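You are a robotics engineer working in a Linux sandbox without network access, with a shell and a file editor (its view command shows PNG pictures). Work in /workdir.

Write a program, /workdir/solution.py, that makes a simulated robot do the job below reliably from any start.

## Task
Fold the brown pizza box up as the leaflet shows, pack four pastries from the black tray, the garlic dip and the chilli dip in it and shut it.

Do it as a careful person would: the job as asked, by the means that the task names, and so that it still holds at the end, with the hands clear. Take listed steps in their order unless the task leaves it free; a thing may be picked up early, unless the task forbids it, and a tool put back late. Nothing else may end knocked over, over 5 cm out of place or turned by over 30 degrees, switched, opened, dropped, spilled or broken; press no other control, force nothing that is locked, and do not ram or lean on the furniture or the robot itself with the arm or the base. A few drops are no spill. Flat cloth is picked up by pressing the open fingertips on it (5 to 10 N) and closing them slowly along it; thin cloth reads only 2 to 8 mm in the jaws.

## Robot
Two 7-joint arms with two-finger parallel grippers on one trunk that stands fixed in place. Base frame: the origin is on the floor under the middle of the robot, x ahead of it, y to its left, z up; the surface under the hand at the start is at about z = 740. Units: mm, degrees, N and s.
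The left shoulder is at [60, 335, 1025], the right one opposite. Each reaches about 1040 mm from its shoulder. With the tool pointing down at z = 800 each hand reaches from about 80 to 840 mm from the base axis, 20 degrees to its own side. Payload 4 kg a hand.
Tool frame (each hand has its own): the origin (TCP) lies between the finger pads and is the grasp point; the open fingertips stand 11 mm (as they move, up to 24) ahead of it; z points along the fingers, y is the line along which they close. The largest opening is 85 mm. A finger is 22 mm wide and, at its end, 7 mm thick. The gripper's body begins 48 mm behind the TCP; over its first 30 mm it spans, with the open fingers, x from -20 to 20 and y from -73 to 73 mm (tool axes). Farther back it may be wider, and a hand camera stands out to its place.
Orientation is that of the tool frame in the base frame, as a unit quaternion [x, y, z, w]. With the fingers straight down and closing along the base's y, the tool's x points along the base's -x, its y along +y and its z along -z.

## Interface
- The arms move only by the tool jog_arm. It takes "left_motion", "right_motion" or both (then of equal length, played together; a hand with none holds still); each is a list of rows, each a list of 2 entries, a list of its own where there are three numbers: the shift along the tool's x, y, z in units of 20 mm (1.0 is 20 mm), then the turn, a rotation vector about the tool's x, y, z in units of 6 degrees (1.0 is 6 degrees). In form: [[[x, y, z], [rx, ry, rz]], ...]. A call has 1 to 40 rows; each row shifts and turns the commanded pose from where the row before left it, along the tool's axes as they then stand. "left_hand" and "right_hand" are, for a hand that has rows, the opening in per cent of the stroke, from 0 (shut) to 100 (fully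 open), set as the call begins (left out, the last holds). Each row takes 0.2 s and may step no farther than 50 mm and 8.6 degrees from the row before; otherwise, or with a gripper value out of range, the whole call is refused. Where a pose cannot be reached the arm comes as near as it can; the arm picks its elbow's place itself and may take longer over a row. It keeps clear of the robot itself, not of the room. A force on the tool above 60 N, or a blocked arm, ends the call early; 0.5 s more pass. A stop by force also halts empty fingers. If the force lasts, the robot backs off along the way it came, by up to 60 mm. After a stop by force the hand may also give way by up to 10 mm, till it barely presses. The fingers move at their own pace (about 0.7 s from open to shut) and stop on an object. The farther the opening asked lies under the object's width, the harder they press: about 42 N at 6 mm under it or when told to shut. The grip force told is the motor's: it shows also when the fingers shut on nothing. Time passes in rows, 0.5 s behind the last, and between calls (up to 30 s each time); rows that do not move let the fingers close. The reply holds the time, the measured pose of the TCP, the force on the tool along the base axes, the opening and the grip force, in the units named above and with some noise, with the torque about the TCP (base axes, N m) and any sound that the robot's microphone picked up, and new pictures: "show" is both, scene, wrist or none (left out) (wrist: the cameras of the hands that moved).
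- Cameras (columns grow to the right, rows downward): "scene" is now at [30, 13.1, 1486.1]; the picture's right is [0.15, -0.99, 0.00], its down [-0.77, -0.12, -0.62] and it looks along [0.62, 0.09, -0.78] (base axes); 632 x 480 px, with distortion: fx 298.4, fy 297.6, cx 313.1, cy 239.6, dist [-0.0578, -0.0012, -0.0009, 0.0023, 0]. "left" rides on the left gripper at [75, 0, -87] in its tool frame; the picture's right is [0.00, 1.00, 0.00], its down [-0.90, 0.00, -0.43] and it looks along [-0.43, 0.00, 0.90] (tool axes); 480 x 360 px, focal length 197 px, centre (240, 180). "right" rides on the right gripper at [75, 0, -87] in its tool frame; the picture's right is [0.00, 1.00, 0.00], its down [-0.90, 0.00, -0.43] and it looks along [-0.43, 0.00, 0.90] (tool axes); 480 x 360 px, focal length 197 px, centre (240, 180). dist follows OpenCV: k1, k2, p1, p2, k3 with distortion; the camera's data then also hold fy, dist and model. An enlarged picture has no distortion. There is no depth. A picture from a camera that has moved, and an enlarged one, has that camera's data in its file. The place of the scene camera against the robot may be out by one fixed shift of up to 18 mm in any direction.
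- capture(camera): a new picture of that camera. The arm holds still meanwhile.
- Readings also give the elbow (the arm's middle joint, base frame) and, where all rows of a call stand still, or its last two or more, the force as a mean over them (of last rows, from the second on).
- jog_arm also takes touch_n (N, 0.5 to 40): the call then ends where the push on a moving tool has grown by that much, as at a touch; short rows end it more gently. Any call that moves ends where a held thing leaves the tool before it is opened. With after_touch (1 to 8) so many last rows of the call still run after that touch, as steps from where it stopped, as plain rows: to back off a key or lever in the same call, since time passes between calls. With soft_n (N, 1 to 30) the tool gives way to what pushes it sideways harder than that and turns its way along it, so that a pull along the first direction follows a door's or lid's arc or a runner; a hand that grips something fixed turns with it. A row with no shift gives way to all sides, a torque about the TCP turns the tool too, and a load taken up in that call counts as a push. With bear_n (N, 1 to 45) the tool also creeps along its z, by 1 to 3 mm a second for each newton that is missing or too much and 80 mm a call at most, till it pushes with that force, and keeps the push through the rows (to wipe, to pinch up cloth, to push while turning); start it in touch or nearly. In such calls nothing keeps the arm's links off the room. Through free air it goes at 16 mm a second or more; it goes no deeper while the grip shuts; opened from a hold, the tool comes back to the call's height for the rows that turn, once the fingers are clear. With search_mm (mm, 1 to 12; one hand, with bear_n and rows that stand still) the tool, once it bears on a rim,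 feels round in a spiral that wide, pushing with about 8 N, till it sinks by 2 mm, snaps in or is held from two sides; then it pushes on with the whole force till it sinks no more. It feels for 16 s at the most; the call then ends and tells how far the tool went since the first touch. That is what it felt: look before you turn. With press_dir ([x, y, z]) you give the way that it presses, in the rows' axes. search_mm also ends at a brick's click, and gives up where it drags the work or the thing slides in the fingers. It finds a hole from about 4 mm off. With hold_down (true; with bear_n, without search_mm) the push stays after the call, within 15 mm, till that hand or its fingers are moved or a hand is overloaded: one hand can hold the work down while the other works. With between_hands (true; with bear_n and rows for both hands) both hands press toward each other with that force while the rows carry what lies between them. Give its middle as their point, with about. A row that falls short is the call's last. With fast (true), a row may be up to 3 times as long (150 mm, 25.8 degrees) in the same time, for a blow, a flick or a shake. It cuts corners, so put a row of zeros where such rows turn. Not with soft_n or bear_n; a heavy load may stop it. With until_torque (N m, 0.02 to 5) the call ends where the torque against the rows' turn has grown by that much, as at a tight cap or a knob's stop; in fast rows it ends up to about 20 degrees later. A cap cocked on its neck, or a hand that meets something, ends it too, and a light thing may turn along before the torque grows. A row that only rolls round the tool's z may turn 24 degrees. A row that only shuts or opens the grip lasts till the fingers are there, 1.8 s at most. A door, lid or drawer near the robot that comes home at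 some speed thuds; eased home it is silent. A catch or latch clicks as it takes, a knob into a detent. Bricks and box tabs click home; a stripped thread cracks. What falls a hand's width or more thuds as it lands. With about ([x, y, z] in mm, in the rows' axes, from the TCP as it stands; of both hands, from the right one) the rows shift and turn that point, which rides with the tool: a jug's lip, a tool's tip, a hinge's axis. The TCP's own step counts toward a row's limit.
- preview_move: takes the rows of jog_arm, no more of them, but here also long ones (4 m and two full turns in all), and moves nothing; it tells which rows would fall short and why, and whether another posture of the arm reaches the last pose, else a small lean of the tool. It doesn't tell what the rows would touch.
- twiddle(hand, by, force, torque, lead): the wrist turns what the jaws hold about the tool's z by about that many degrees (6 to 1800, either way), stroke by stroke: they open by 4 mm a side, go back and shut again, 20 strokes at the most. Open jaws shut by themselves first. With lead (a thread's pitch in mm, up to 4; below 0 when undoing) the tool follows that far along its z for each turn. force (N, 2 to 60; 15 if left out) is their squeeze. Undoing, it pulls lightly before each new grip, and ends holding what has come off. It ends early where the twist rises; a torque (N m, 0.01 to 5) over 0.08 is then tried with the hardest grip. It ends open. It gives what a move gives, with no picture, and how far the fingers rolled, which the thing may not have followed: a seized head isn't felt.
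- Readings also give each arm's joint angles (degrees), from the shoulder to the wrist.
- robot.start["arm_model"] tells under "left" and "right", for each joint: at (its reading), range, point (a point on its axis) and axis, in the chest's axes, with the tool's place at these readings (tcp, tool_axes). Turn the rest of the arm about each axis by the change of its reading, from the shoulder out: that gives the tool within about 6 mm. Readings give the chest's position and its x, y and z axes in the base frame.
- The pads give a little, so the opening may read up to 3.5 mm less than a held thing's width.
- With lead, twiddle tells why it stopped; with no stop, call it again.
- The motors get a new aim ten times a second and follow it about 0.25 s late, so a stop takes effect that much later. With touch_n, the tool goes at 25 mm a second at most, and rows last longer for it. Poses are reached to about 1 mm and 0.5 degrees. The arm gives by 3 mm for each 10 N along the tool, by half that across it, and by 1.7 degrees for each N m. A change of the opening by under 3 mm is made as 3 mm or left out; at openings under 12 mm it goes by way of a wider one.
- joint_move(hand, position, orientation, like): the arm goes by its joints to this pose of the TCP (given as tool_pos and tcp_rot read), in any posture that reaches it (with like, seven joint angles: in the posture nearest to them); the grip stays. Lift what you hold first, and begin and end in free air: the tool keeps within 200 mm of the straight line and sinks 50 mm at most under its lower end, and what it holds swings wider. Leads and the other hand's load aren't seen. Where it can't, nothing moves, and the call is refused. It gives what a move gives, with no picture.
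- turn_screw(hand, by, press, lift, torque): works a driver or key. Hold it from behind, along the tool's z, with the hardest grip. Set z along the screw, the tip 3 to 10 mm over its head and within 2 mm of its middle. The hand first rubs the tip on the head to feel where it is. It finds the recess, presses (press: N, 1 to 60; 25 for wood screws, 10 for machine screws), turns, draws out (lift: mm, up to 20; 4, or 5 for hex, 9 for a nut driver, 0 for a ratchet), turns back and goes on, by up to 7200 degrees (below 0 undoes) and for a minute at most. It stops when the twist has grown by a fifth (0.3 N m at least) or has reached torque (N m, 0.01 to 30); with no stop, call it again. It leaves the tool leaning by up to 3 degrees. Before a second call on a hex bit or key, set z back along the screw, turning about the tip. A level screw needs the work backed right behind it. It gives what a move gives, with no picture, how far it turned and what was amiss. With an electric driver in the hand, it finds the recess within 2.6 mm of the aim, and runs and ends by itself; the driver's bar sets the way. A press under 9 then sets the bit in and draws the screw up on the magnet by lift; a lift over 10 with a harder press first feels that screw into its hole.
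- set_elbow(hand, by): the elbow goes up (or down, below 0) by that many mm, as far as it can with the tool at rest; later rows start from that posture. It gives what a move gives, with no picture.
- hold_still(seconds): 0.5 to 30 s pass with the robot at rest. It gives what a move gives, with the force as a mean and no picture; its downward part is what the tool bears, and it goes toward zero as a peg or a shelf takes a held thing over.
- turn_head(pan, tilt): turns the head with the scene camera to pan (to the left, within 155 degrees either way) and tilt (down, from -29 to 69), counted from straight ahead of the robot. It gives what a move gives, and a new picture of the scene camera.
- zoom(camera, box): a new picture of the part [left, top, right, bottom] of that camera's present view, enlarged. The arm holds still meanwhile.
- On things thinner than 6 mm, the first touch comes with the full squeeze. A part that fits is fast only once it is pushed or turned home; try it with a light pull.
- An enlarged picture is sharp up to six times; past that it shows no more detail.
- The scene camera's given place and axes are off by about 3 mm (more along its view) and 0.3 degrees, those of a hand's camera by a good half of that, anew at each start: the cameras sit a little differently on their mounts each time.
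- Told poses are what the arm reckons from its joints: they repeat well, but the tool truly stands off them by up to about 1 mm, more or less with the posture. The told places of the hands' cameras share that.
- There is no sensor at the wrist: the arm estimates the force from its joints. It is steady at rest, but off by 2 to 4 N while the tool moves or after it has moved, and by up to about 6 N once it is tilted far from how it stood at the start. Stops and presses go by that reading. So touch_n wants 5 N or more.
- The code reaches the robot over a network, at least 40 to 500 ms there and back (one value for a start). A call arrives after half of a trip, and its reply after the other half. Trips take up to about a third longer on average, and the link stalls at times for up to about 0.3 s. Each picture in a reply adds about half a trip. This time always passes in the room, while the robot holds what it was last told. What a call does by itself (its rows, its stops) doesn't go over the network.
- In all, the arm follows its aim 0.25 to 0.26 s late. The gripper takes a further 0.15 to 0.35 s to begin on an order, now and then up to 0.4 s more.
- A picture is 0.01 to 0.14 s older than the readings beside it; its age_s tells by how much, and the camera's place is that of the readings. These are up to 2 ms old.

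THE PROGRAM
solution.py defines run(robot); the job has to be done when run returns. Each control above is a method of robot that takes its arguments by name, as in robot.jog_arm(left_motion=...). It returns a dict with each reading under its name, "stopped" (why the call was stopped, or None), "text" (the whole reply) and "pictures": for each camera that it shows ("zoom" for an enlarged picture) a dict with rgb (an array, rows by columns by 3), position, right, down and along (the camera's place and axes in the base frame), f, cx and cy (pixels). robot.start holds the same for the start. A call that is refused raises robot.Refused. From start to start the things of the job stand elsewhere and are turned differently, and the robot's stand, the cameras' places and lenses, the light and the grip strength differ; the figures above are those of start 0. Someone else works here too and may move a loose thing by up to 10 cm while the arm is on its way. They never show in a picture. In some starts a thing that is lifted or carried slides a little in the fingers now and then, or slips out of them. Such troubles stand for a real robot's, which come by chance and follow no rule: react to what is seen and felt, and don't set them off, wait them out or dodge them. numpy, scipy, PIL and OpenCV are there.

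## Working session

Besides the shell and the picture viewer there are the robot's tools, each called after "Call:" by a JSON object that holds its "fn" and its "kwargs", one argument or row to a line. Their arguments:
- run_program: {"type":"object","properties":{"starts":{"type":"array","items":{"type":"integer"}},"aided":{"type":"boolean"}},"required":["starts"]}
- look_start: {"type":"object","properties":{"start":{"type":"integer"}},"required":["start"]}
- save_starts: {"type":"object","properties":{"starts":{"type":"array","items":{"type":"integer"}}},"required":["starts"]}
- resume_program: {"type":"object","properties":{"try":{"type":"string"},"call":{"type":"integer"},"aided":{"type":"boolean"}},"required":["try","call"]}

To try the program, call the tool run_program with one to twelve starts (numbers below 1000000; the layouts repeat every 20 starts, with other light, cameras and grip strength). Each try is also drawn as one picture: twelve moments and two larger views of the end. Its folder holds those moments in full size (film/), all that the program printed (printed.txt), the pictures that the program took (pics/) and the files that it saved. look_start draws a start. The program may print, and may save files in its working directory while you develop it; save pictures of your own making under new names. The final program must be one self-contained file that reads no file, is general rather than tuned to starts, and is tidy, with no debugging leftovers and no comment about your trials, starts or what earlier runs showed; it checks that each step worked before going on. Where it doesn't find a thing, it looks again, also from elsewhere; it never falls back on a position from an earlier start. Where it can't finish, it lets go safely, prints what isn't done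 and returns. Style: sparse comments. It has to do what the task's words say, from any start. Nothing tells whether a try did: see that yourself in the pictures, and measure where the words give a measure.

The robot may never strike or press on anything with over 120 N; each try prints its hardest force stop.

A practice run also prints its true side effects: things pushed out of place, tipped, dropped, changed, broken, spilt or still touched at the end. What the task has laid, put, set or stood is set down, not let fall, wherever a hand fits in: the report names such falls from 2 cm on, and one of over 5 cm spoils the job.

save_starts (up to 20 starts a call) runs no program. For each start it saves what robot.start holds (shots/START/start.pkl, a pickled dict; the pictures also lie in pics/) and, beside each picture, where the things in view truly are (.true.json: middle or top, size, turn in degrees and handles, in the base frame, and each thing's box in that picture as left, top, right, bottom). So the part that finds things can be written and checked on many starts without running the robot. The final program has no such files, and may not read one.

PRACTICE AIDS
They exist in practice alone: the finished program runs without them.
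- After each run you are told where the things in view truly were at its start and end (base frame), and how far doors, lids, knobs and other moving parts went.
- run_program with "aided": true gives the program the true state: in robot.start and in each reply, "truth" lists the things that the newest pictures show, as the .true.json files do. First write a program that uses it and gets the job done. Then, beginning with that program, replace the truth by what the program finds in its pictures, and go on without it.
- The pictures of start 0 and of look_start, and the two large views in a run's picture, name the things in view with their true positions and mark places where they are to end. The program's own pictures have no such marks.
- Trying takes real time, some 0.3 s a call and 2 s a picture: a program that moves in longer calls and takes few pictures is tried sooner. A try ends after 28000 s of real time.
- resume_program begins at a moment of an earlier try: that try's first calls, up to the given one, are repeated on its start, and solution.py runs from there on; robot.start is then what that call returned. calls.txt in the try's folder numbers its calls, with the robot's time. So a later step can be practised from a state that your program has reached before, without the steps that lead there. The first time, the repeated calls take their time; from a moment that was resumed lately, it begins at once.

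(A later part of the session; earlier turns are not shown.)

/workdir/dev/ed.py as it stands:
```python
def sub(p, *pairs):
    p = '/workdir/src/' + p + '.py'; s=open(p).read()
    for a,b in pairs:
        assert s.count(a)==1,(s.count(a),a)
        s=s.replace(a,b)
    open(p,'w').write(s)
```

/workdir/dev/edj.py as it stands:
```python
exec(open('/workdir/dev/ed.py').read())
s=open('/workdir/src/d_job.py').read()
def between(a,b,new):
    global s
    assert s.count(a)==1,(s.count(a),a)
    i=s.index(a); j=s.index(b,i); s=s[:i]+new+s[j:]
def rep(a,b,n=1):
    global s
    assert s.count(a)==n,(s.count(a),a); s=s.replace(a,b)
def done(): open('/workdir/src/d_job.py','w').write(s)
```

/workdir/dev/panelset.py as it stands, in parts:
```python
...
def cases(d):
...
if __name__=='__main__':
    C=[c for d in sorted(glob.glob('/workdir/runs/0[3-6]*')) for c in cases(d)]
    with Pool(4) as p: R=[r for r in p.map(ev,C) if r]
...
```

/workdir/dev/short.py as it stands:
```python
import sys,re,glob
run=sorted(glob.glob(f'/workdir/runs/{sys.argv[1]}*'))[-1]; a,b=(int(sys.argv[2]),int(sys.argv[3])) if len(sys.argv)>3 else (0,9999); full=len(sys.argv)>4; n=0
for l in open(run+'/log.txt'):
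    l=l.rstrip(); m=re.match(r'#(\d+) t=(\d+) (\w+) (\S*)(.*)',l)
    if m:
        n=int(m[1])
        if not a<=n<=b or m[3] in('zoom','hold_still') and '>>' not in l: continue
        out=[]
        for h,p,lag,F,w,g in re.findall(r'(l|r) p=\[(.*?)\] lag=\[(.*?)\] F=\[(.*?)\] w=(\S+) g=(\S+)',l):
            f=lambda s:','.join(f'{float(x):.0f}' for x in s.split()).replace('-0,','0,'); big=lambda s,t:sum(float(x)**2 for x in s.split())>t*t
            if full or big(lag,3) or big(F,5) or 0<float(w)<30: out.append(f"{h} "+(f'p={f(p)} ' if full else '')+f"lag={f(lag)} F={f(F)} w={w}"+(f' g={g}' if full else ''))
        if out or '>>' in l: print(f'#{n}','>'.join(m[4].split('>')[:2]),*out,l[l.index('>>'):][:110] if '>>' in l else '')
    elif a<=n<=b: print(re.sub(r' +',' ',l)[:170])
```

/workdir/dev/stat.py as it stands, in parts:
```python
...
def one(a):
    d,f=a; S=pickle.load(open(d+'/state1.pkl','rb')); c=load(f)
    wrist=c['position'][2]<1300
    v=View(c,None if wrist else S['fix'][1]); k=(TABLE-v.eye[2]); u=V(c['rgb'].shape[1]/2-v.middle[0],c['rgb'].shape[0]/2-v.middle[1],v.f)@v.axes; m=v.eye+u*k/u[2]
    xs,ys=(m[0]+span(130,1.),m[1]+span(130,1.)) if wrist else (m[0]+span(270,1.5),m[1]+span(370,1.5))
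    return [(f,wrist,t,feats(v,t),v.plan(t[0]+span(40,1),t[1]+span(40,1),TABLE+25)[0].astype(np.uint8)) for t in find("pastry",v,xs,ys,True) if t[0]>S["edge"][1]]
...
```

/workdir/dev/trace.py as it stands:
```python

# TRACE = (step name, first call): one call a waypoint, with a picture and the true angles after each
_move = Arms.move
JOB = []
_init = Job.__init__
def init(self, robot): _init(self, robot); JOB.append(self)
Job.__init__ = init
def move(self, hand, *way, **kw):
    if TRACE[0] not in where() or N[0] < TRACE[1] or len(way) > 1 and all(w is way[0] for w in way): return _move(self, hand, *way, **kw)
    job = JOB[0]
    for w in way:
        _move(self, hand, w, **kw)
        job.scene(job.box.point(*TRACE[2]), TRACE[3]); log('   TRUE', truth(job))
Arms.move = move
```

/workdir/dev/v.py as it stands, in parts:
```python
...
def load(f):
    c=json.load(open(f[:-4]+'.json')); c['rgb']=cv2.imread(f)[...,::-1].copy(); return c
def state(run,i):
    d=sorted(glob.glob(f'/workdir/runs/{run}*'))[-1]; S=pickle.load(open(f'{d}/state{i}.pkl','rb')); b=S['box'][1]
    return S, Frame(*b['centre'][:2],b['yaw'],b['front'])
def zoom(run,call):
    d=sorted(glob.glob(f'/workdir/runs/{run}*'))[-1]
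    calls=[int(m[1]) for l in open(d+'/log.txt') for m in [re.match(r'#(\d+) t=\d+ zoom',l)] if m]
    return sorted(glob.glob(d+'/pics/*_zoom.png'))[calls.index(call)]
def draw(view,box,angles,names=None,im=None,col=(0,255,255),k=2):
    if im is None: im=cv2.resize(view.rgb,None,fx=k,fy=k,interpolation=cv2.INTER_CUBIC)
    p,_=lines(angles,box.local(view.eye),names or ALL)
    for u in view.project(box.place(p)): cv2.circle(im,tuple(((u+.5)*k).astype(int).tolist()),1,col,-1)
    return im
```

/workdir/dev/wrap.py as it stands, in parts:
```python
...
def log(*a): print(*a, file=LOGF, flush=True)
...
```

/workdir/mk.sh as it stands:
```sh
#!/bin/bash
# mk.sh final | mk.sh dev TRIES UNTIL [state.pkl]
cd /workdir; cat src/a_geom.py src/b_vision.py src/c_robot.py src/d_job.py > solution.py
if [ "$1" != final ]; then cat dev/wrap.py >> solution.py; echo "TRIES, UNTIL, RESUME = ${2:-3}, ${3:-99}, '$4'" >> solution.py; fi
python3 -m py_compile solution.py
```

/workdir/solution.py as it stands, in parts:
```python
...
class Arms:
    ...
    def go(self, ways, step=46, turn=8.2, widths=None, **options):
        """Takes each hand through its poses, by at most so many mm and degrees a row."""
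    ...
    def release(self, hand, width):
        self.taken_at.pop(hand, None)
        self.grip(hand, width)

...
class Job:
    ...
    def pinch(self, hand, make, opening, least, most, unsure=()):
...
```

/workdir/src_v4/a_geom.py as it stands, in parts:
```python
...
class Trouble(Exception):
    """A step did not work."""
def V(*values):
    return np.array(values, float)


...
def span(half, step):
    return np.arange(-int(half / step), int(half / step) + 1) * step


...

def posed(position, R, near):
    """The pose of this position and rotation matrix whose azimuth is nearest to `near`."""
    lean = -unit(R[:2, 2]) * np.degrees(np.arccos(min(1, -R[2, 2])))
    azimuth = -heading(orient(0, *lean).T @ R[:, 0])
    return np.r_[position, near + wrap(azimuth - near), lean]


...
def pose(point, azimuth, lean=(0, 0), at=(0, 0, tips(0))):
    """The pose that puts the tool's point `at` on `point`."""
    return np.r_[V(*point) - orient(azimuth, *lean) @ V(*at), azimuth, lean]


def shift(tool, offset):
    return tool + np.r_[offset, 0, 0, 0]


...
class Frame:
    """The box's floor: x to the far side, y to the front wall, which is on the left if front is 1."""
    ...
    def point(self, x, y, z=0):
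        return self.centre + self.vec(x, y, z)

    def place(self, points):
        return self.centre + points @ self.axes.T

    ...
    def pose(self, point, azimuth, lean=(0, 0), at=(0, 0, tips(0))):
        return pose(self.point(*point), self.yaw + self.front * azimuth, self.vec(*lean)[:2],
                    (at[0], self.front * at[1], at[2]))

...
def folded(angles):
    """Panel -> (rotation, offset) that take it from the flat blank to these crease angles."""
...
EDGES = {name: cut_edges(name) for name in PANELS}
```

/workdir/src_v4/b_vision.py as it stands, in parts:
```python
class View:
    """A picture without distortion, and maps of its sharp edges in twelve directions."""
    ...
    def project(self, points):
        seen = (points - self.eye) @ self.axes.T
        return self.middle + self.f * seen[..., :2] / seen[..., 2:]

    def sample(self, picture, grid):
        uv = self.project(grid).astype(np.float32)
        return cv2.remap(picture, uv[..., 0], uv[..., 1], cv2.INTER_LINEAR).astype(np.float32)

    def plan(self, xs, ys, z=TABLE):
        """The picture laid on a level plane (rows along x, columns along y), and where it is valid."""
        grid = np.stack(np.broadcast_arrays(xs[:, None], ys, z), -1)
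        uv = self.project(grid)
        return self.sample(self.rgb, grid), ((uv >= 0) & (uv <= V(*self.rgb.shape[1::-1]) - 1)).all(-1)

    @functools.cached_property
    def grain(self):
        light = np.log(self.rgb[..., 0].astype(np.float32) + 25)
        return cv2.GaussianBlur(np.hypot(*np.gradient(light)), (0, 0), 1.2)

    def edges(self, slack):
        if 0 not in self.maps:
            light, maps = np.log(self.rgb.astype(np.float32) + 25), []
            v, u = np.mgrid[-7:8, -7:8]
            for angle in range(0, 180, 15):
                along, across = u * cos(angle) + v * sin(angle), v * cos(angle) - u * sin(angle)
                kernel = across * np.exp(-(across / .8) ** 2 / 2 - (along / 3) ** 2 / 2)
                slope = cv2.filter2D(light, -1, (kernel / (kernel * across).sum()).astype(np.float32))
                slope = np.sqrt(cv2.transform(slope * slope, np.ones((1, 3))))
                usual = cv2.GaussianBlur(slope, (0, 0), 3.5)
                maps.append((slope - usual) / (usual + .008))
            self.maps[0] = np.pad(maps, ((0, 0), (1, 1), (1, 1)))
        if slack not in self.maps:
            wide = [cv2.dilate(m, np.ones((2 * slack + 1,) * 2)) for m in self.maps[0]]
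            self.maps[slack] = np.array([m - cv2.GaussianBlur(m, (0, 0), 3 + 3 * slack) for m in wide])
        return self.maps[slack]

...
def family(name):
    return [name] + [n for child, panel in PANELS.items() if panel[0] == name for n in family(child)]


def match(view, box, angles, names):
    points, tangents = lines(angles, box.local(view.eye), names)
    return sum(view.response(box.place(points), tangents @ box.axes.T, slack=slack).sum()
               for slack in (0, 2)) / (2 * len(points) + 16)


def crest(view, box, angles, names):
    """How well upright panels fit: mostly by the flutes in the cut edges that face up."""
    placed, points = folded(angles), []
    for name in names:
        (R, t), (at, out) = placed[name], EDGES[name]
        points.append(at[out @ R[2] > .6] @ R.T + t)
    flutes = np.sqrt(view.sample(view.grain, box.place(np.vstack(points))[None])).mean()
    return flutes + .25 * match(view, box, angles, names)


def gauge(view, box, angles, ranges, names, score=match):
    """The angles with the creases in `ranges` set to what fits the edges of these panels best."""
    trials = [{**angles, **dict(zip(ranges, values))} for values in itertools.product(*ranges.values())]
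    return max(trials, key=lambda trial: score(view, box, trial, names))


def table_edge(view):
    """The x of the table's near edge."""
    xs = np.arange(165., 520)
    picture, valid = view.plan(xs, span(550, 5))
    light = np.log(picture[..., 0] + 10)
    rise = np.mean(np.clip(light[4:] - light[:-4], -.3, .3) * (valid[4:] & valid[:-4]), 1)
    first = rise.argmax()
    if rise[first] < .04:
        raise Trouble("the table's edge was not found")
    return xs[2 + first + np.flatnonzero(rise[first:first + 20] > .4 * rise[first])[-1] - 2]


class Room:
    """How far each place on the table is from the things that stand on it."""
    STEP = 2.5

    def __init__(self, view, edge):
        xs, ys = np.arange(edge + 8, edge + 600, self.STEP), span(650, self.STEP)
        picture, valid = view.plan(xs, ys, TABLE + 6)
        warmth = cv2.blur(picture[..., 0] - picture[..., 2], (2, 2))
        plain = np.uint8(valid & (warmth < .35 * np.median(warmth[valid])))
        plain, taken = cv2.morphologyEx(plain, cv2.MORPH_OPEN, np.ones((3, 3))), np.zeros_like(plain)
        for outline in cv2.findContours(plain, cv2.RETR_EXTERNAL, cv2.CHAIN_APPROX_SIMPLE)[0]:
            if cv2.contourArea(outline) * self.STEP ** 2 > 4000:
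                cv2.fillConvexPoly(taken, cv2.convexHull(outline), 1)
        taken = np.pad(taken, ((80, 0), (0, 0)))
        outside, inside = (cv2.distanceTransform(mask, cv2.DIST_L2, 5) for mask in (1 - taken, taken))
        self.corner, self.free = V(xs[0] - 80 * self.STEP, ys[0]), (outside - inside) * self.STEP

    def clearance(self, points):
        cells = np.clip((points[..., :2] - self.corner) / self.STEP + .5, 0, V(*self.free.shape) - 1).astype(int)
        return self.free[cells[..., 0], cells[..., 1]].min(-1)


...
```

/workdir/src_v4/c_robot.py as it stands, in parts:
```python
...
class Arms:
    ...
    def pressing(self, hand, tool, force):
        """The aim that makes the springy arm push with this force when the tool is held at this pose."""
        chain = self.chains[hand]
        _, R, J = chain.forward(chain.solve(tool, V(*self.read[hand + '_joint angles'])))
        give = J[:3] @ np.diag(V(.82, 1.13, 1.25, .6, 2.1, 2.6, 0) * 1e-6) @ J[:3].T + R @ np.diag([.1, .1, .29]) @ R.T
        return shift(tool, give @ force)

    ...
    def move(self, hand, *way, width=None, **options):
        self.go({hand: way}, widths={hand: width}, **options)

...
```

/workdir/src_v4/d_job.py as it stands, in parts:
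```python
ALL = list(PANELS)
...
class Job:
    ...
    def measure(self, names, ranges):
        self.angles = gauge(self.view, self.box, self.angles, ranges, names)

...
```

```bash
cd /workdir
python3 dev/short.py 071_start223 20 66 | cut -c1-170; cat > /tmp/w.py <<'E'
exec(open('/workdir/dev/v.py').read())
S,box=state('071_start229',3)
L=[l for l in open(glob.glob('/workdir/runs/071_start229')[0]+'/log.txt')]
i=[k for k,l in enumerate(L) if l.startswith('TROUBLE')][0]; print(L[i-1],L[i+1])
m=re.match(r'\s+LOC \[\s*(\S+)\s+(\S+?)\s*\],(\S+)',L[i-1]); box=Frame(*map(float,m.groups()),box.front)
view=View(load(zoom('071_start229',95)),S['fix'][1]); A={**S['angles'][1],'far front ear':70,'far back ear':85,'near front ear':70,'near back ear':85}
name='far side'
low = gauge(view, box, A, {name: np.arange(0, 53, 2.)}, family(name))
high = gauge(view, box, A, {name: np.arange(50, 116.)}, [name], crest)
print(low[name],high[name])
e='far front ear'
print([(a,round(float(crest(view,box,{**high,e:a},[e])),2),round(float(match(view,box,{**high,e:a},[e])),2)) for a in list(range(-34,-18,2))+list(range(62,84,2))])
im=draw(view,box,{**high,e:-26},[e],k=2); im=draw(view,box,{**high,e:74},[e,name],im,(255,0,0),k=2)
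c=(view.project(box.point(60,60))*2).astype(int); raw=cv2.resize(view.rgb,None,fx=2,fy=2,interpolation=cv2.INTER_CUBIC)
cr=lambda i:i[max(0,c[1]-220):c[1]+160,max(0,c[0]-240):c[0]+240]
cv2.imwrite('/tmp/a.png',np.hstack([cr(raw),cr(im)])[...,::-1])
E
python3 /tmp/w.py
```

```text
 LOC [345.2 165.4],-4.9 moved=35 score=1.40 err=[ 2.2 -0.6],0.2 tilt=0
 LOC [345.2 165.2],-4.9 moved=0 score=1.47 err=[ 2.2 -0.8],0.2 tilt=0
#24 far_side:990>slide_to_edge:980 l lag=1,1,4 F=0,1,13 w=0.0 r lag=1,0,4 F=-2,-1,13 w=0.0 
#25 far_side:990>slide_to_edge:981 l lag=5,1,4 F=5,0,12 w=0.0 r lag=2,0,4 F=-1,-3,10 w=0.0 
 LOC [325.4 223.7],-0.9 moved=8 score=1.45 err=[ 1.4 -0.3],0.1 tilt=0
#30 far_side:990>slide_to_edge:980 l lag=0,1,3 F=-1,-1,14 w=0.0 r lag=1,0,4 F=-1,-1,12 w=0.0 
#31 far_side:990>slide_to_edge:981 l lag=5,1,4 F=5,0,12 w=0.0 r lag=3,0,5 F=2,-3,13 w=0.0 
 LOC [320.9 223.7],-0.1 moved=1 score=1.42 err=[ 1.9 -0.3],-0.2 tilt=0
#39 far_side:1009 l lag=5,1,0 F=8,0,2 w=0.0 
#40 far_side:1013 l lag=5,1,2 F=10,0,2 w=0.0 r lag=4,4,10 F=1,2,13 w=85.7 
 LOC [307.2 220.7],0.7 moved=16 score=0.39 err=[ 0.2 -2.3],-0.3 tilt=15 Rs=28 Ls=-25
#42 far_side:1017>push_over:928 >> heard: thud
 LOC [316.7 227.7],-0.4 moved=14 score=0.22 err=[299.7 -80.3],-48.5 tilt=153
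 EST Ls=115 Lfe=8 Lbe=-4 clicks 0 edge 186.0
=== 2 fold the near side from call 47
 LOC [316.9 210.7],0.1 moved=18 score=0.23 err=[299.9 -98.3],-47.9 tilt=153
 LOC [316.9 196.7],0.6 moved=15 score=0.23 err=[ 299.9 -112.3],-47.4 tilt=153
 LOC [316.9 184.9],0.8 moved=12 score=0.22 err=[ 299.9 -124.1],-47.2 tilt=153
TROUBLE the box keeps moving ['near_side:1056', 'lift_near_side:1038', 'pinch:917', 'hover:902']
 EST Ls=115 Lfe=8 Lbe=-4 clicks 0 edge 186.0
 LOC [316.9 176.9],1.0 moved=8 score=0.21 err=[ 299.9 -132.1],-47.0 tilt=153
 LOC [317.2 170.4],0.8 moved=7 score=0.20 err=[ 300.2 -138.6],-47.2 tilt=153
TROUBLE the wall is not between the fingers ['near_side:1056', 'lift_near_side:1038', 'pinch:923']
 EST Ls=115 Lfe=8 Lbe=-4 clicks 0 edge 186.0
#64 t=130 hold_still
   LOC [482.2 131.9],0.3 moved=3 score=0.41 err=[ 0.2 -3.1],0.3 tilt=0 Lfe=54
    EST Rs=83 Ls=65 Rfe=68 Lfe=-26 Rbe=86 Lbe=4 clicks 0 edge 198.0

36.0 65.0
[(-34, 0.43, 0.08), (-32, 0.48, 0.14), (-30, 0.5, 0.15), (-28, 0.52, 0.15), (-26, 0.53, 0.16), (-24, 0.54, 0.18), (-22, 0.52, 0.19), (-20, 0.5, 0.15), (62, 0.06, -0.2), (64, 0.08, -0.16), (66, 0.11, -0.17), (68, 0.15, -0.14), (70, 0.2, 0.03), (72, 0.21, 0.06), (74, 0.23, 0.04), (76, 0.27, 0.11), (78, 0.29, 0.15), (80, 0.3, 0.12), (82, 0.29, 0.08)]
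```

View /tmp/a.png

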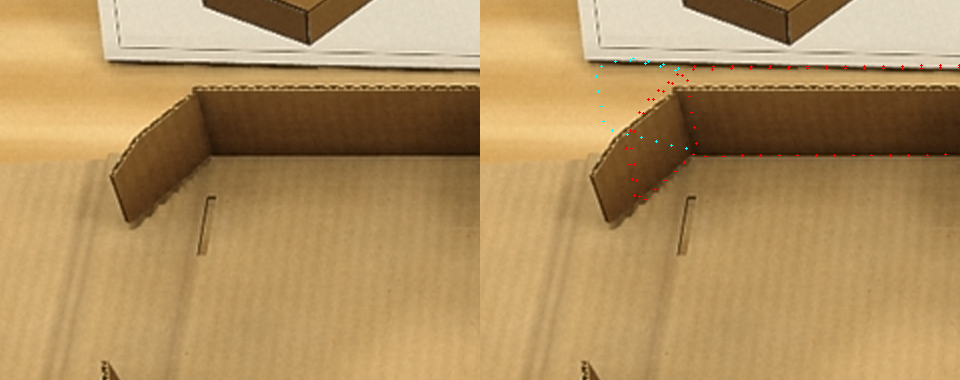

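```bash
cd /workdir; grep -n "LOC\|EST" runs/071_start223/log.txt | head -12 | cut -c1-120; grep "^#3[4-9]\|^#40" runs/071_start223/log.txt | cut -c1-330; for s in 220 221 222 224 225 226 227 228 229; do grep -m1 EST runs/071_start$s/log.txt; done; grep "LOC\|EST" runs/071_start229/log.txt | sed -n 8,22p | cut -c1-130
```

```text
14:   EST  clicks 0 edge 186.0
18:   LOC [457.5  92.2],-28.0 moved=0 score=1.27 err=[ 1.5 -0.8],-0.0 tilt=0 
25:   LOC [345.2 165.4],-4.9 moved=35 score=1.40 err=[ 2.2 -0.6],0.2 tilt=0 
28:   LOC [345.2 165.2],-4.9 moved=0 score=1.47 err=[ 2.2 -0.8],0.2 tilt=0 
35:   LOC [325.4 223.7],-0.9 moved=8 score=1.45 err=[ 1.4 -0.3],0.1 tilt=0 
42:   LOC [320.9 223.7],-0.1 moved=1 score=1.42 err=[ 1.9 -0.3],-0.2 tilt=0 
50:   LOC [307.2 220.7],0.7 moved=16 score=0.39 err=[ 0.2 -2.3],-0.3 tilt=15 Rs=28 Ls=-25
57:   LOC [316.7 227.7],-0.4 moved=14 score=0.22 err=[299.7 -80.3],-48.5 tilt=153 
58:   EST Ls=115 Lfe=8 Lbe=-4 clicks 0 edge 186.0
63:   LOC [316.9 210.7],0.1 moved=18 score=0.23 err=[299.9 -98.3],-47.9 tilt=153 
66:   LOC [316.9 196.7],0.6 moved=15 score=0.23 err=[ 299.9 -112.3],-47.4 tilt=153 
69:   LOC [316.9 184.9],0.8 moved=12 score=0.22 err=[ 299.9 -124.1],-47.2 tilt=153 
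#34 t=69 zoom far_side:990>slide_to_edge:969>locate:1686>locate:851>scene:795 
#35 t=71 jog_arm far_side:990>slide_to_edge:977 l p=[ 366.3  388.6  866.9 -180.     0.     0. ] lag=[-0.6  1.2 -1.2] F=[-1.3  0.5  0.7] w=0.0 g=18.5 r p=[365.2 -66.4 866.9 -90.    0.    0. ] lag=[ 0.2 -1.   0.6] F=[-0.9 -0.4 -1.9] w=0.0 g=16.6 
#36 t=74 jog_arm far_side:1005 l p=[ 501.4  259.   860.6 -180.2   26.    13.9] lag=[-0.6  1.6 -1.5] F=[-0.9  0.9 -0.1] w=0.0 g=18.6 r p=[220.7 199.4 778.4 -90.  -16.   -4. ] lag=[-0.4 -0.7  0.3] F=[-0.1 -1.6  0.8] w=85.2 g=0.0 
#37 t=76 jog_arm far_side:1007 r p=[220.3 197.6 759.3 -90.  -16.   -4. ] lag=[ 0.6 -0.6 -0.6] F=[ 0.2 -0.8  0.8] w=85.2 g=0.0 
#38 t=77 jog_arm far_side:1008 l p=[ 501.4  259.   770.6 -180.2   26.    13.9] lag=[-0.8  0.5 -1.5] F=[-1.  -0.3  0.3] w=0.0 g=17.9 
#39 t=78 jog_arm far_side:1009 l p=[ 477.4  259.   770.6 -180.2   26.    13.9] lag=[5.3 0.9 0.1] F=[ 8.2 -0.5  1.5] w=0.0 g=13.1 
#40 t=83 jog_arm far_side:1013 l p=[ 468.5  258.6  776.5 -180.2   26.    13.9] lag=[5.4 1.3 1.7] F=[10.1 -0.4  2.3] w=0.0 g=13.0 r p=[224.2 190.5 733.2 -90.    4.   -4. ] lag=[4.  4.4 9.7] F=[ 1.2  1.8 13.1] w=85.7 g=0.1 
   EST  clicks 0 edge 349.0
   EST  clicks 0 edge 249.0
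   EST  clicks 0 edge 298.0
   EST  clicks 0 edge 250.0
   EST  clicks 0 edge 348.0
   EST  clicks 0 edge 348.0
   EST  clicks 0 edge 348.0
   EST  clicks 0 edge 299.0
   EST  clicks 0 edge 198.0
   LOC [481.5 136.9],-0.6 moved=3 score=0.77 err=[ 0.5 -1.1],-0.6 tilt=0 Ls=90 Lfe=-37 Lbe=-37
   LOC [482.5 133.6],0.2 moved=5 score=0.40 err=[ 0.5 -3.4],0.1 tilt=0 Rs=24 Ls=90 Lfe=-37
   LOC [483.  132.9],0.4 moved=2 score=0.55 err=[ 0.  -3.1],0.4 tilt=0 
   EST Rs=91 Ls=93 Rfe=-32 Lfe=-36 Rbe=-34 Lbe=-38 clicks 0 edge 198.0
   LOC [482.5 133.1],0.4 moved=1 score=0.90 err=[-0.5 -2.9],0.4 tilt=0 Lfe=-37 Rbe=-34 Lbe=-37
   LOC [482.5 134.9],0.3 moved=2 score=0.48 err=[ 0.5 -0.1],-0.7 tilt=0 Rfe=70 Lfe=54 Lbe=-37
   LOC [482.2 131.9],0.3 moved=3 score=0.41 err=[ 0.2 -3.1],0.3 tilt=0 Lfe=54
   EST Rs=83 Ls=65 Rfe=68 Lfe=-26 Rbe=86 Lbe=4 clicks 0 edge 198.0
   LOC [481.5 132.1],0.4 moved=1 score=0.74 err=[-0.5 -2.9],0.4 tilt=0 Lfe=54 Rbe=86 Lbe=86
   LOC [481.8 132.1],0.4 moved=0 score=0.67 err=[-0.2 -2.9],0.4 tilt=0 Rfe=70 Lfe=73 Lbe=85
   LOC [481.8 132.1],0.4 moved=0 score=0.68 err=[-0.2 -2.9],0.4 tilt=0 Rfe=70 Lfe=73
   EST Rs=83 Ls=64 Rfe=68 Lfe=-28 Rbe=86 Lbe=4 clicks 0 edge 198.0
   LOC [481.8 132.1],0.4 moved=0 score=0.74 err=[-0.2 -2.9],0.4 tilt=0 Lfe=73 Rbe=86 Lbe=86
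   LOC [481.8 132.1],0.4 moved=0 score=0.67 err=[-0.2 -2.9],0.4 tilt=0 Rfe=70 Lfe=74 Lbe=86
   LOC [481.8 132.1],0.4 moved=0 score=0.68 err=[-0.2 -2.9],0.4 tilt=0 Rfe=70 Lfe=74
```

```bash
cd /workdir; cat > dev/edgeset.py <<'E'
exec(open('/workdir/dev/v.py').read())
import os
D=[]
for d in sorted(glob.glob('/workdir/runs/0[2-7]*')):
    try:
        L=open(d+'/log.txt').read().split('\n'); S=pickle.load(open(d+'/state1.pkl','rb'))
        if not L[0].startswith('=== 0'): continue
        zs=[l for l in L[:25] if ' zoom ' in l and 'survey' in l]
        for f in sorted(glob.glob(d+'/pics/*_zoom.png'))[:len(zs)]:
            c=load(f)
            if c['position'][2]>1400: last=c
        v=View(last,S['fix'][1]); D.append((d[-12:],v.rgb,v.plan(np.arange(165.,520),span(550,5)),S['edge'][1]))
    except Exception as e: pass
pickle.dump(D,open('/tmp/edgeset.pkl','wb')); print(len(D),[(n[-8:].strip('start_'),int(e)) for n,_,_,e in D])
im=[r for n,r,_,_ in D if n.endswith('223')][0]; pl=[p for n,_,p,_ in D if n.endswith('223')][0][0].astype(np.uint8)[::-1,::-1]
cv2.imwrite('/tmp/a.png',np.hstack([im,cv2.resize(pl,(400,im.shape[0]))])[...,::-1])
E
python3 dev/edgeset.py; grep -n "PLATE" src/a_geom.py
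```

```text
45 [('11', 399), ('18', 249), ('3_start4', 250), ('3_start9', 198), ('16', 401), ('18', 249), ('5_start4', 250), ('5_start9', 198), ('16', 401), ('18', 249), ('6_start4', 250), ('6_start9', 198), ('23', 300), ('31', 400), ('38', 250), ('200', 347), ('201', 248), ('202', 297), ('203', 299), ('204', 248), ('205', 349), ('206', 348), ('207', 348), ('208', 301), ('209', 198), ('210', 298), ('211', 399), ('212', 348), ('213', 298), ('214', 298), ('215', 350), ('216', 400), ('217', 348), ('218', 249), ('219', 349), ('220', 349), ('221', 249), ('222', 298), ('223', 186), ('224', 250), ('225', 348), ('226', 348), ('227', 348), ('228', 299), ('229', 198)]
12:PLATE = 163.  # The front edge of the robot's own plate, which is level with the table.
```

View /tmp/a.png

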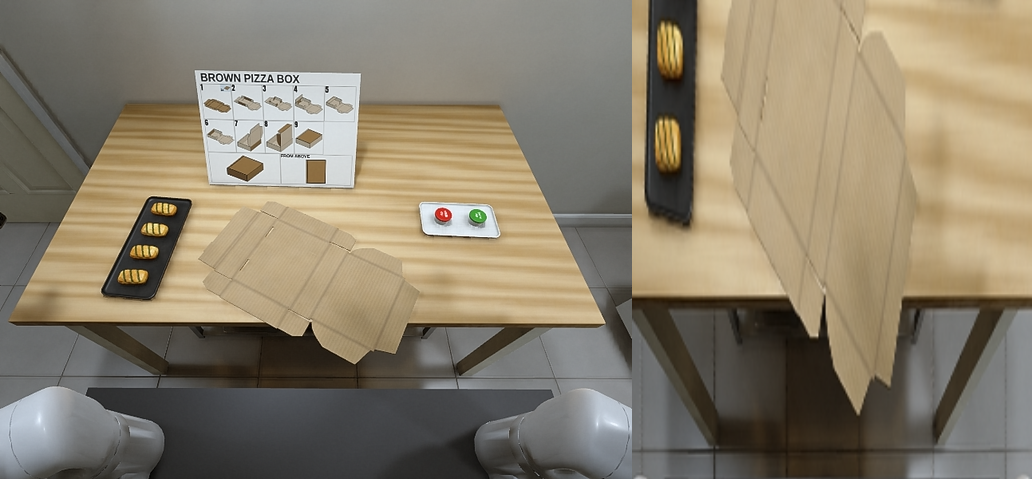

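```bash
cd /workdir; cat > /tmp/w.py <<'E'
import pickle,numpy as np
D=pickle.load(open('/tmp/edgeset.pkl','rb')); xs=np.arange(165.,520); M=[]
for n,_,(picture,valid),e in D:
    def rise(v,k,cap): return np.mean(np.clip(v[k:]-v[:-k],-cap,cap)*(valid[k:]&valid[:-k]),1)
    w=picture[...,0]-picture[...,2]; w=w/np.median(w[-100:]); c=rise(w,20,.7); i=c.argmax()
    r=rise(np.log(picture[...,0]+10),4,.3); lo=max(0,i-8); first=lo+r[lo:i+28].argmax()
    x=xs[2+first+np.flatnonzero(r[first:first+20]>.4*r[first])[-1]-2]
    other=c[abs(np.arange(len(c))-i)>35].max(); M.append((c[i],other,r[first],xs[i+10]-x))
    if abs(x-e)>1: print(n,e,x)
M=np.array(M); print(M.min(0).round(2),M.max(0).round(2))
E
python3 /tmp/w.py
cat > /tmp/e.py <<'E'
exec(open('/workdir/dev/edj.py').read())
t=open('/workdir/src/b_vision.py').read()
i=t.index('def table_edge'); j=t.index('class Room')
t=t[:i]+'''def table_edge(view):
    """The x of the table's near edge: roughly by the wood's colour, then by its brightness."""
    xs = np.arange(165., 520)
    picture, valid = view.plan(xs, span(550, 5))

    def rise(values, run, most):
        return np.mean(np.clip(values[run:] - values[:-run], -most, most) * (valid[run:] & valid[:-run]), 1)
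    warmth = picture[..., 0] - picture[..., 2]
    rough, fine = rise(warmth / np.median(warmth[-100:]), 20, .7), rise(np.log(picture[..., 0] + 10), 4, .3)
    if rough.max() < .2:
        raise Trouble("the table's edge was not found")
    start = max(0, rough.argmax() - 8)
    first = start + fine[start:start + 36].argmax()
    return xs[first + np.flatnonzero(fine[first:first + 20] > .4 * fine[first])[-1]]


'''+t[j:]
i=t.index('def crest'); j=t.index('def gauge')
t=t[:i]+'''def crest(view, box, angles, names):
    """How well upright panels fit: mostly by the flutes, which dash the cut edges that face up."""
    placed, dashes = folded(angles), []
    for name in names:
        (R, t), (at, out) = placed[name], EDGES[name]
        up = out @ R[2] > .6
        along = np.cross(out[up], Z)[:, None] * span(6, 1.)[:, None]
        for across in (-.8, 0, .8):
            light = view.sample(view.light, box.place((at[up, None] + along + across * Z) @ R.T + t))
            dashes.append(abs(light[:, 3:] - light[:, :-3]).mean(1))
    return np.sqrt(np.concatenate(dashes)).mean() + .1 * match(view, box, angles, names)


'''+t[j:]
i=t.index('    def grain'); j=t.index('    def edges')
t=t[:i]+'''    def light(self):
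        return np.log(self.rgb[..., 0].astype(np.float32) + 25)

'''+t[j:]
open('/workdir/src/b_vision.py','w').write(t)
E
python3 /tmp/e.py; grep -n "grain" src/*.py
sed -i "s#runs/0\[3-6\]\*#runs/0[3-7]*#" dev/panelset.py; python3 dev/panelset.py
cat > /tmp/w2.py <<'E'
import pickle,numpy as np,collections
R=pickle.load(open('/tmp/panelset.pkl','rb')); M=collections.defaultdict(list)
for (d,step,f,b,name,tr),mf,m1,cr in R:
    low=mf[:53].argmax(); h=cr[50:].argmax()+50; r=h if mf[h]>.7*mf[low] else low
    if tr is not None and abs(r-tr)>4 or name!='flap' and not 78<r<103: print(d[-12:],name,tr,r,h,low,f'{mf[low]:.2f} {mf[h]:.2f}')
    if name!='flap' and r>55: M[name].append((cr[h],cr[h]/cr[abs(np.arange(116)-h)>9].max()))
for nm,a in M.items(): a=np.array(a); print(nm,len(a),a.min(0).round(2),np.median(a,0).round(2))
E
python3 /tmp/w2.py
```

```text
071_start223 186.0 300.0
[  0.48   0.03   0.19 -12.  ] [ 0.7   0.15  0.3  -1.  ]
272 272
/033_start18 far side None 0 59 0 0.91 0.54
/033_start18 far side None 0 60 0 1.02 0.69
s/033_start4 far side None 1 112 1 0.69 0.30
s/033_start4 far side None 0 112 0 0.77 0.40
s/033_start9 far side None 1 56 1 0.91 0.54
s/033_start9 far side None 2 111 2 0.93 0.39
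s/035_start4 far side None 16 115 16 0.48 0.05
s/035_start9 flap 57 52 52 52 0.87 0.87
052_start205 flap 56 44 50 44 0.65 0.27
far side 86 [0.07 1.02] [0.6  2.61]
near side 85 [0.61 2.61] [0.76 3.28]
near wing 31 [0.56 2.29] [0.69 2.88]
far wing 30 [0.42 2.16] [0.62 3.11]
```

```bash
cd /workdir; cat > /tmp/w2.py <<'E'
import pickle,numpy as np,collections
R=pickle.load(open('/tmp/panelset.pkl','rb'))
A=sorted((round(float(cr.max()),2),d[-12:],name,int(cr.argmax()),int(mf[:53].argmax()),tr) for (d,step,f,b,name,tr),mf,m1,cr in R)
print([a for a in A if a[2]!='flap'][:14]); print([(a[0],)+a[3:] for a in A if a[2]=='flap'])
E
python3 /tmp/w2.py
cat > dev/earset.py <<'E'
exec(open('/workdir/dev/panelset.py').read().split('def ev(')[0])
def ev(c):
    d,step,f,b,name,tr=c
    S=pickle.load(open(f'{d}/state{step}.pkl','rb')); view=View(load(f),S['fix'][1]); box=Frame(*b,S['box'][1]['front']); A=dict(S['angles'][1])
    if step==3: A.update({e:70 if 'front' in e else 85 for e in ALL if e.endswith('ear')})
    A=gauge(view,box,A,{name:np.arange(50,116.)},[name],crest); out=[]
    for e in family(name)[1:]:
        ang=np.arange(-60,120,2.); s=V(*[crest(view,box,{**A,e:a},[e]) for a in ang]); a=ang[s.argmax()]
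        out.append((d[-12:],step,e,a,s.max(),s.max()/s[abs(ang-a)>14].max()))
    return out
C=[c for d in sorted(glob.glob('/workdir/runs/0[5-7]*')) for c in cases(d) if 'side' in c[4] and c[1] in(2,3) and '223' not in d]
C+=[(c[0],c[1],c[2],c[3],'far side',None) for c in C if c[1]==2]
with Pool(2) as p: R=[x for r in p.map(ev,C) for x in r]
import collections; G=collections.defaultdict(list)
for d,st,e,a,s,q in R:
    G[st,e].append((a,s,q))
    if q<1.25: print(d,st,e,a,round(s,2),round(q,2))
for k,v in G.items(): v=V(*v); print(k,len(v),v.min(0),v.max(0)[0])
E
python3 dev/earset.py
```

```text
[(0.07, '071_start223', 'far side', 99, 40, None), (0.16, 's/033_start4', 'far side', 112, 0, None), (0.17, 's/033_start4', 'far side', 112, 1, None), (0.17, 's/033_start9', 'far side', 111, 2, None), (0.17, 's/035_start4', 'far side', 115, 16, None), (0.18, 's/033_start9', 'far side', 56, 1, None), (0.2, '/033_start18', 'far side', 59, 0, None), (0.21, '/033_start18', 'far side', 60, 0, None), (0.42, '/037_start31', 'far wing', 99, 19, 99), (0.42, '059_start217', 'far side', 92, 24, 92), (0.43, '059_start217', 'far wing', 97, 39, 97), (0.44, '071_start224', 'far side', 92, 19, 92), (0.44, '071_start229', 'far side', 79, 47, None), (0.45, '/037_start31', 'far side', 82, 51, None)]
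[(0.13, 112, 11, 9), (0.16, 110, 7, 3), (0.2, 50, 44, 56), (0.3, 55, 52, 56), (0.31, 57, 52, 58), (0.34, 57, 52, 57), (0.36, 58, 52, 59), (0.36, 57, 52, 58), (0.36, 56, 52, 57), (0.36, 59, 52, 59), (0.38, 58, 52, 59), (0.39, 55, 52, 55), (0.39, 57, 52, 58), (0.39, 55, 52, 57), (0.4, 56, 52, 57), (0.4, 55, 52, 55), (0.4, 52, 52, 57), (0.42, 56, 52, 57), (0.43, 58, 52, 62), (0.43, 56, 52, 56), (0.44, 52, 52, 54), (0.45, 57, 52, 57), (0.45, 53, 52, 52), (0.46, 55, 52, 56), (0.46, 55, 52, 56), (0.46, 55, 52, 56), (0.47, 55, 52, 57), (0.48, 56, 52, 58), (0.51, 56, 52, 57), (0.51, 54, 52, 55), (0.51, 55, 52, 56), (0.52, 58, 52, 60), (0.52, 59, 52, 59)]
071_start229 3 far front ear 52.0 0.48 1.25
071_start229 3 far front ear 72.0 0.49 1.16
071_start229 3 far back ear 86.0 0.54 1.24
(2, 'near front ear') 29 [-36.     0.6    2.21] -28.0
(2, 'near back ear') 29 [-38.     0.63   2.38] -28.0
(3, 'far front ear') 32 [52.    0.45  1.16] 76.0
(3, 'far back ear') 32 [82.    0.45  1.24] 88.0
(3, 'near front ear') 32 [64.    0.53  1.7 ] 74.0
(3, 'near back ear') 32 [82.    0.51  1.67] 88.0
(2, 'far front ear') 29 [-38.     0.47   1.43] -16.0
(2, 'far back ear') 29 [-38.     0.42   1.51] -18.0
```

```bash
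cd /workdir; cat > /tmp/e.py <<'E'
exec(open('/workdir/dev/edj.py').read())
between('        """A low panel shows by','    def measure_lid','''        """An upright panel shows by its fluted edge, a low one by its outline."""
        angles = gauge(self.view, self.box, self.angles, {name: np.arange(50, 116.)}, [name], crest)
        if crest(self.view, self.box, angles, [name]) < .28:
            return self.measure(family(name), {name: np.arange(0, 53, 2.)})
        for ear in family(name)[1:]:
            angles = gauge(self.view, self.box, angles, {ear: np.arange(-60, 120, 2.)}, [ear], crest)
        self.angles = angles

''')
done()
E
python3 /tmp/e.py
for s in 220 221 222 224 225 226 227 228; do echo "== $s $(grep -h heard runs/071_start$s/log.txt | sed 's/ t=.*jog_arm//; s/ [lr] p=.*>>//' | tr '\n' ' ')"; grep -B1 -A4 "=== 5" runs/071_start$s/log.txt | grep LOC | cut -c1-130; grep "LOC" runs/071_start$s/log.txt | grep "fw=[45]" | tail -1 | sed 's/.*tilt/   /'; done; python3 dev/short.py 071_start220 133 143 full | cut -c1-150
```

```text
== 220 
   LOC [503.  108.6],1.5 moved=10 score=0.82 err=[ 0.  -1.4],0.5 tilt=0 Rs=90 Rfe=90 Lfe=90 fw=90 wt=70 iw=109
   =0 Rs=90 Rfe=87 Lfe=87 fw=49 wt=49 iw=37
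== 221 #138 lock_front:1207 heard: click, click 
   LOC [446.  -42.7],0.3 moved=9 score=0.70 err=[-1.   0.3],0.3 tilt=0 Rs=90 Rfe=90 Lfe=90 fw=90 wt=76 iw=103
   =0 Rs=90 Rfe=87 Lfe=87 fw=48 wt=52 iw=29
== 222 #170 lock_front:1207 heard: click, click 
   LOC [489.8 -39.1],-0.1 moved=12 score=0.66 err=[ 0.8 -4.1],-0.1 tilt=0 Rs=89 Rfe=90 Lfe=90 fw=90 wt=73 iw=106
   =0 Rfe=80 Lfe=86 fw=40 wt=49 iw=37
== 224 #157 lock_front:1207 heard: click, click 
   LOC [518.   78.3],1.3 moved=8 score=0.76 err=[0.  0.3],0.3 tilt=0 Rs=89 Rfe=90 Lfe=90 fw=90 wt=75 iw=104
   =0 Rs=89 Rfe=86 Lfe=86 fw=41 wt=50 iw=32
== 225 #138 lock_front:1207 heard: click, click 
   LOC [504.2  97.8],1.3 moved=6 score=0.93 err=[-1.8  0.8],0.3 tilt=0 Rs=90 Rfe=90 Lfe=90 fw=90 wt=72 iw=107
   =0 Rs=90 Rfe=87 Lfe=87 fw=48 wt=48 iw=39
== 226 #144 lock_front:1207 heard: click, click 
   LOC [504.8  -6.7],1.0 moved=10 score=0.71 err=[-0.2 -1.7],-0.0 tilt=0 Rs=90 Rfe=90 Lfe=90 fw=90 wt=77 iw=102
   =0 Rs=90 Rfe=87 Lfe=87 fw=49 wt=52 iw=28
== 227 
   LOC [503.8 132.3],1.5 moved=9 score=0.96 err=[-0.2 -0.7],0.5 tilt=0 Rs=90 Rfe=90 Lfe=90 fw=90 wt=70 iw=109
   =0 Rfe=87 Lfe=87 fw=49 wt=48 iw=34
== 228 #137 lock_front:1207 heard: click, click 
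   LOC [496.8  83. ],2.0 moved=8 score=0.82 err=[-1.2  0. ],0.9 tilt=0 Rs=90 Rfe=90 Lfe=90 fw=90 wt=73 iw=106
   =0 Rfe=87 Lfe=87 fw=49 wt=48 iw=38
#133 front_wall:1192 l p=501,188,769,2,0,0 lag=0,1,0 F=0,-2,0 w=44.9 g=0.0 
#134 front_wall:1193 l p=501,188,849,2,0,0 lag=-1,0,0 F=0,-2,-0 w=44.9 g=0.0 
 EST Rs=90 Ls=90 Rfe=90 Lfe=90 Rbe=84 Lbe=84 fw=90 wt=88 iw=92 clicks 0 edge 349.0
=== 5 lock the tabs from call 134
#135 lock_front:1202 l p=451,207,864,2,0,0 lag=-1,1,0 F=0,-2,0 w=0.0 g=29.7 r p=511,-123,894,2,0,-4 lag=0,0,1 F=0,-2,0 w=84.7 g=0.1 
 LOC [503. 108.6],1.5 moved=10 score=0.82 err=[ 0. -1.4],0.5 tilt=0 Rs=90 Rfe=90 Lfe=90 fw=90 wt=70 iw=109
#137 lock_front:1206 l p=451,185,822,2,0,0 lag=-1,1,-1 F=0,-2,0 w=0.0 g=30.1 
#138 lock_front:1207 l p=448,186,806,2,0,0 lag=2,0,13 F=-3,-1,29 w=0.0 g=31.2 
#139 lock_front:1208 l p=451,185,842,2,0,0 lag=-1,1,0 F=0,-2,-1 w=0.0 g=30.3 
#140 lock_front:1206 l p=551,188,822,2,0,0 lag=-1,1,0 F=0,-1,0 w=0.0 g=29.6 
#141 lock_front:1207 l p=547,189,804,2,0,0 lag=3,0,15 F=-1,0,25 w=0.0 g=30.9 
#142 lock_front:1208 l p=551,188,842,2,0,0 lag=-1,0,0 F=2,-2,-1 w=0.0 g=30.2 
#143 lock_front:1209 l p=551,188,872,2,0,0 lag=-2,-1,1 F=0,-2,0 w=0.0 g=30.1 
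TROUBLE the tabs have not clicked ['lock_front:1211']
 EST Rs=90 Ls=90 Rfe=90 Lfe=90 Rbe=84 Lbe=84 fw=90 wt=88 iw=92 clicks 0 edge 349.0
```

```bash
cd /workdir; cat > /tmp/e.py <<'E'
exec(open('/workdir/dev/edj.py').read())
between("        for x in (-50, 50):\n            tool = self.box.pose((x, 78, 53), 0)","    def take_front","""        for force, x in itertools.product((24, 34, 44), (-50, 50)):
            tool = self.box.pose((x, 78, 53), 0)
            arms.move(front, shift(tool, 25 * Z), shift(tool, 5 * Z))
            arms.move(front, arms.pressing(front, tool, -force * Z), step=3)
            arms.move(front, shift(tool, 25 * Z), step=10)
            if arms.clicks and x > 0:
                return arms.rise(front, 30)
        raise Trouble('the tabs have not clicked')

""")
done()
E
python3 /tmp/e.py; ./mk.sh dev 1 6 /workdir/runs/071_start220/state5.pkl
```

```text
(no output)
```

Call:
{"fn": "resume_program", "kwargs": {
  "try": "071_start220",
  "call": 134,
  "aided": true
}}

```text
start 220: the program ran to its end; ended at 418 s after 22 calls; force stops 0; side effects: none; picture: runs/072_start220/film.png
truly, at the start (base frame, mm): brown pizza box middle [574.0, 121.0, 741.0], turned 174.0 degrees; pastry middle [722.0, 479.0, 755.0], turned 80.0 degrees; brown pizza box inside top [573.0, 120.0, 743.0], turned 174.0 degrees; pastry middle [587.0, 491.0, 755.0], turned 86.0 degrees; pastry middle [655.0, 485.0, 755.0], turned 83.0 degrees; pastry middle [519.0, 498.0, 755.0], turned 89.0 degrees; garlic dip middle [555.0, -332.0, 756.0], turned 104.0 degrees; chilli dip middle [643.0, -310.0, 756.0], turned 104.0 degrees; brown pizza box right lid wing middle [436.0, -79.0, 741.0], turned to 0.0 degrees (shut 90.0, open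 0.0); brown pizza box right back ear middle [437.0, 28.0, 741.0], turned to 0.0 degrees (shut 90.0, open 0.0); brown pizza box lid middle [553.0, -87.0, 741.0], turned to 0.0 degrees (shut 90.0, open 0.0); brown pizza box back wall middle [563.0, 14.0, 741.0], turned to -0.0 degrees (shut 90.0, open 0.0); black tray middle [621.0, 488.0, 745.0], turned 85.0 degrees; brown pizza box right side middle [447.0, 134.0, 741.0], turned to 0.0 degrees (shut 90.0, open 0.0); brown pizza box lid flap middle [543.0, -184.0, 741.0], turned to 0.0 degrees (shut 90.0, open 0.0); brown pizza box left lid wing middle [669.0, -102.0, 741.0], turned to 0.0 degrees (shut 90.0, open 0.0)
truly, at the end (base frame, mm): brown pizza box middle [502.0, 110.0, 741.0], turned -178.0 degrees; pastry middle [722.0, 479.0, 755.0], turned 80.0 degrees; brown pizza box inside top [502.0, 108.0, 743.0], turned -178.0 degrees; pastry middle [587.0, 491.0, 755.0], turned 86.0 degrees; pastry middle [655.0, 485.0, 755.0], turned 83.0 degrees; pastry middle [519.0, 498.0, 755.0], turned 89.0 degrees; garlic dip middle [555.0, -332.0, 756.0], turned 104.0 degrees; chilli dip middle [643.0, -310.0, 756.0], turned 104.0 degrees; brown pizza box wall top middle [500.0, 189.0, 794.0], turned to 70.1 degrees (shut 90.0, open 0.0); brown pizza box left front ear middle [572.0, 191.0, 767.0], turned to 89.6 degrees (shut 90.0, open 0.0); brown pizza box inner wall middle [500.0, 184.0, 770.0], turned to 107.5 degrees (shut 90.0, open 0.0); brown pizza box front wall middle [500.0, 192.0, 767.0], turned to 89.7 degrees (shut 90.0, open 0.0); brown pizza box lid middle [508.0, -99.0, 743.0], turned to -1.1 degrees (shut 90.0, open 0.0); brown pizza box left side middle [604.0, 113.0, 767.0], turned to 90.2 degrees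 (shut 90.0, open 0.0); brown pizza box lid flap middle [511.0, -197.0, 743.0], turned to 0.3 degrees (shut 90.0, open 0.0); brown pizza box right front ear middle [428.0, 186.0, 767.0], turned to 89.6 degrees (shut 90.0, open 0.0)
truly, parts that move: brown pizza box right lid wing turns from 90 (shut) to 0 (open) degrees: 0 at the start, 0 to 1.4 on the way, 1.4 at the end; brown pizza box right back ear turns from 90 (shut) to 0 (open) degrees: 0 at the start, -62 to 147.3 on the way, 84 at the end; brown pizza box lid turns from 90 (shut) to 0 (open) degrees: 0 at the start, -1.1 to 0 on the way, -1.1 at the end; brown pizza box back wall turns from 90 (shut) to 0 (open) degrees: -0 at the start, -0 to 15.3 on the way, 1.7 at the end; brown pizza box right side turns from 90 (shut) to 0 (open) degrees: 0 at the start, 0 to 156.3 on the way, 90 at the end; brown pizza box lid flap turns from 90 (shut) to 0 (open) degrees: 0 at the start, 0 to 0.3 on the way, 0.3 at the end; brown pizza box left lid wing turns from 90 (shut) to 0 (open) degrees: 0 at the start, 0 to 0.1 on the way, 0.1 at the end; brown pizza box left back ear turns from 90 (shut) to 0 (open) degrees: 0 at the start, -66.2 to 145.8 on the way, 83.5 at the end
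TROUBLE #154 the tabs have not clicked ['lock_front:1217']
FAILED lock the tabs the tabs have not clicked
```

```bash
cd /workdir; python3 dev/short.py 072 134 175 | cut -c1-200
```

```text
 LOC [503. 108.6],1.5 moved=10 score=0.82 err=[ 0. -1.4],0.5 tilt=0 Rs=90 Rfe=90 Lfe=90 fw=90 wt=70 iw=109
#138 lock_front:1213 l lag=2,0,14 F=-3,-1,27 w=0.0 
#141 lock_front:1213 l lag=3,0,16 F=-2,0,27 w=0.0 
#144 lock_front:1213 l lag=3,0,19 F=-4,-2,37 w=0.0 
#147 lock_front:1213 l lag=5,-1,22 F=-2,-1,38 w=0.0 
#150 lock_front:1213 l lag=5,-2,24 F=-3,1,50 w=0.0 
#153 lock_front:1213 l lag=7,-1,28 F=-4,1,49 w=0.0 
TROUBLE the tabs have not clicked ['lock_front:1217']
 EST Rs=90 Ls=90 Rfe=90 Lfe=90 Rbe=84 Lbe=84 fw=90 wt=88 iw=92 clicks 0 edge 349.0
```

```bash
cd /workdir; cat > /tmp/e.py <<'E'
exec(open('/workdir/dev/edj.py').read())
between('        """Presses the rim until the inner',"    def take_front",'''        """Pinches the double wall and pushes it down, then presses the rim, until the tabs click into the floor."""
        arms, (front, back) = self.arms, self.hands
        arms.go({front: [self.box.pose((0, 78, 90), 0)], back: [self.box.pose((0, -400, 130), 0, (0, -10))]})
        self.pinch(front, lambda box: box.pose((0, 78, 22), 0), 40, 5, 14, ['rim'])
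        tool = arms.aim[front]
        arms.move(front, arms.pressing(front, tool, -26 * Z), tool, step=2)
        arms.release(front, 40)
        arms.rise(front, 60)
        for x in (-50, 50):
            tool = self.box.pose((x, 78, 53), 0)
            arms.move(front, shift(tool, 30 * Z), width=0)
            arms.move(front, shift(tool, 5 * Z))
            arms.move(front, arms.pressing(front, tool, -26 * Z), step=3)
            arms.move(front, shift(tool, 30 * Z), step=10)
        arms.rise(front, 25)
        if not arms.clicks:
            raise Trouble('the tabs have not clicked')

''')
done()
E
python3 /tmp/e.py; ./mk.sh dev 1 6 /workdir/runs/071_start220/state5.pkl; cat dev/trace.py >> solution.py; echo "TRACE = ('lock_front', 139, (0,70,40), 150)" >> solution.py
```

```text
(no output)
```

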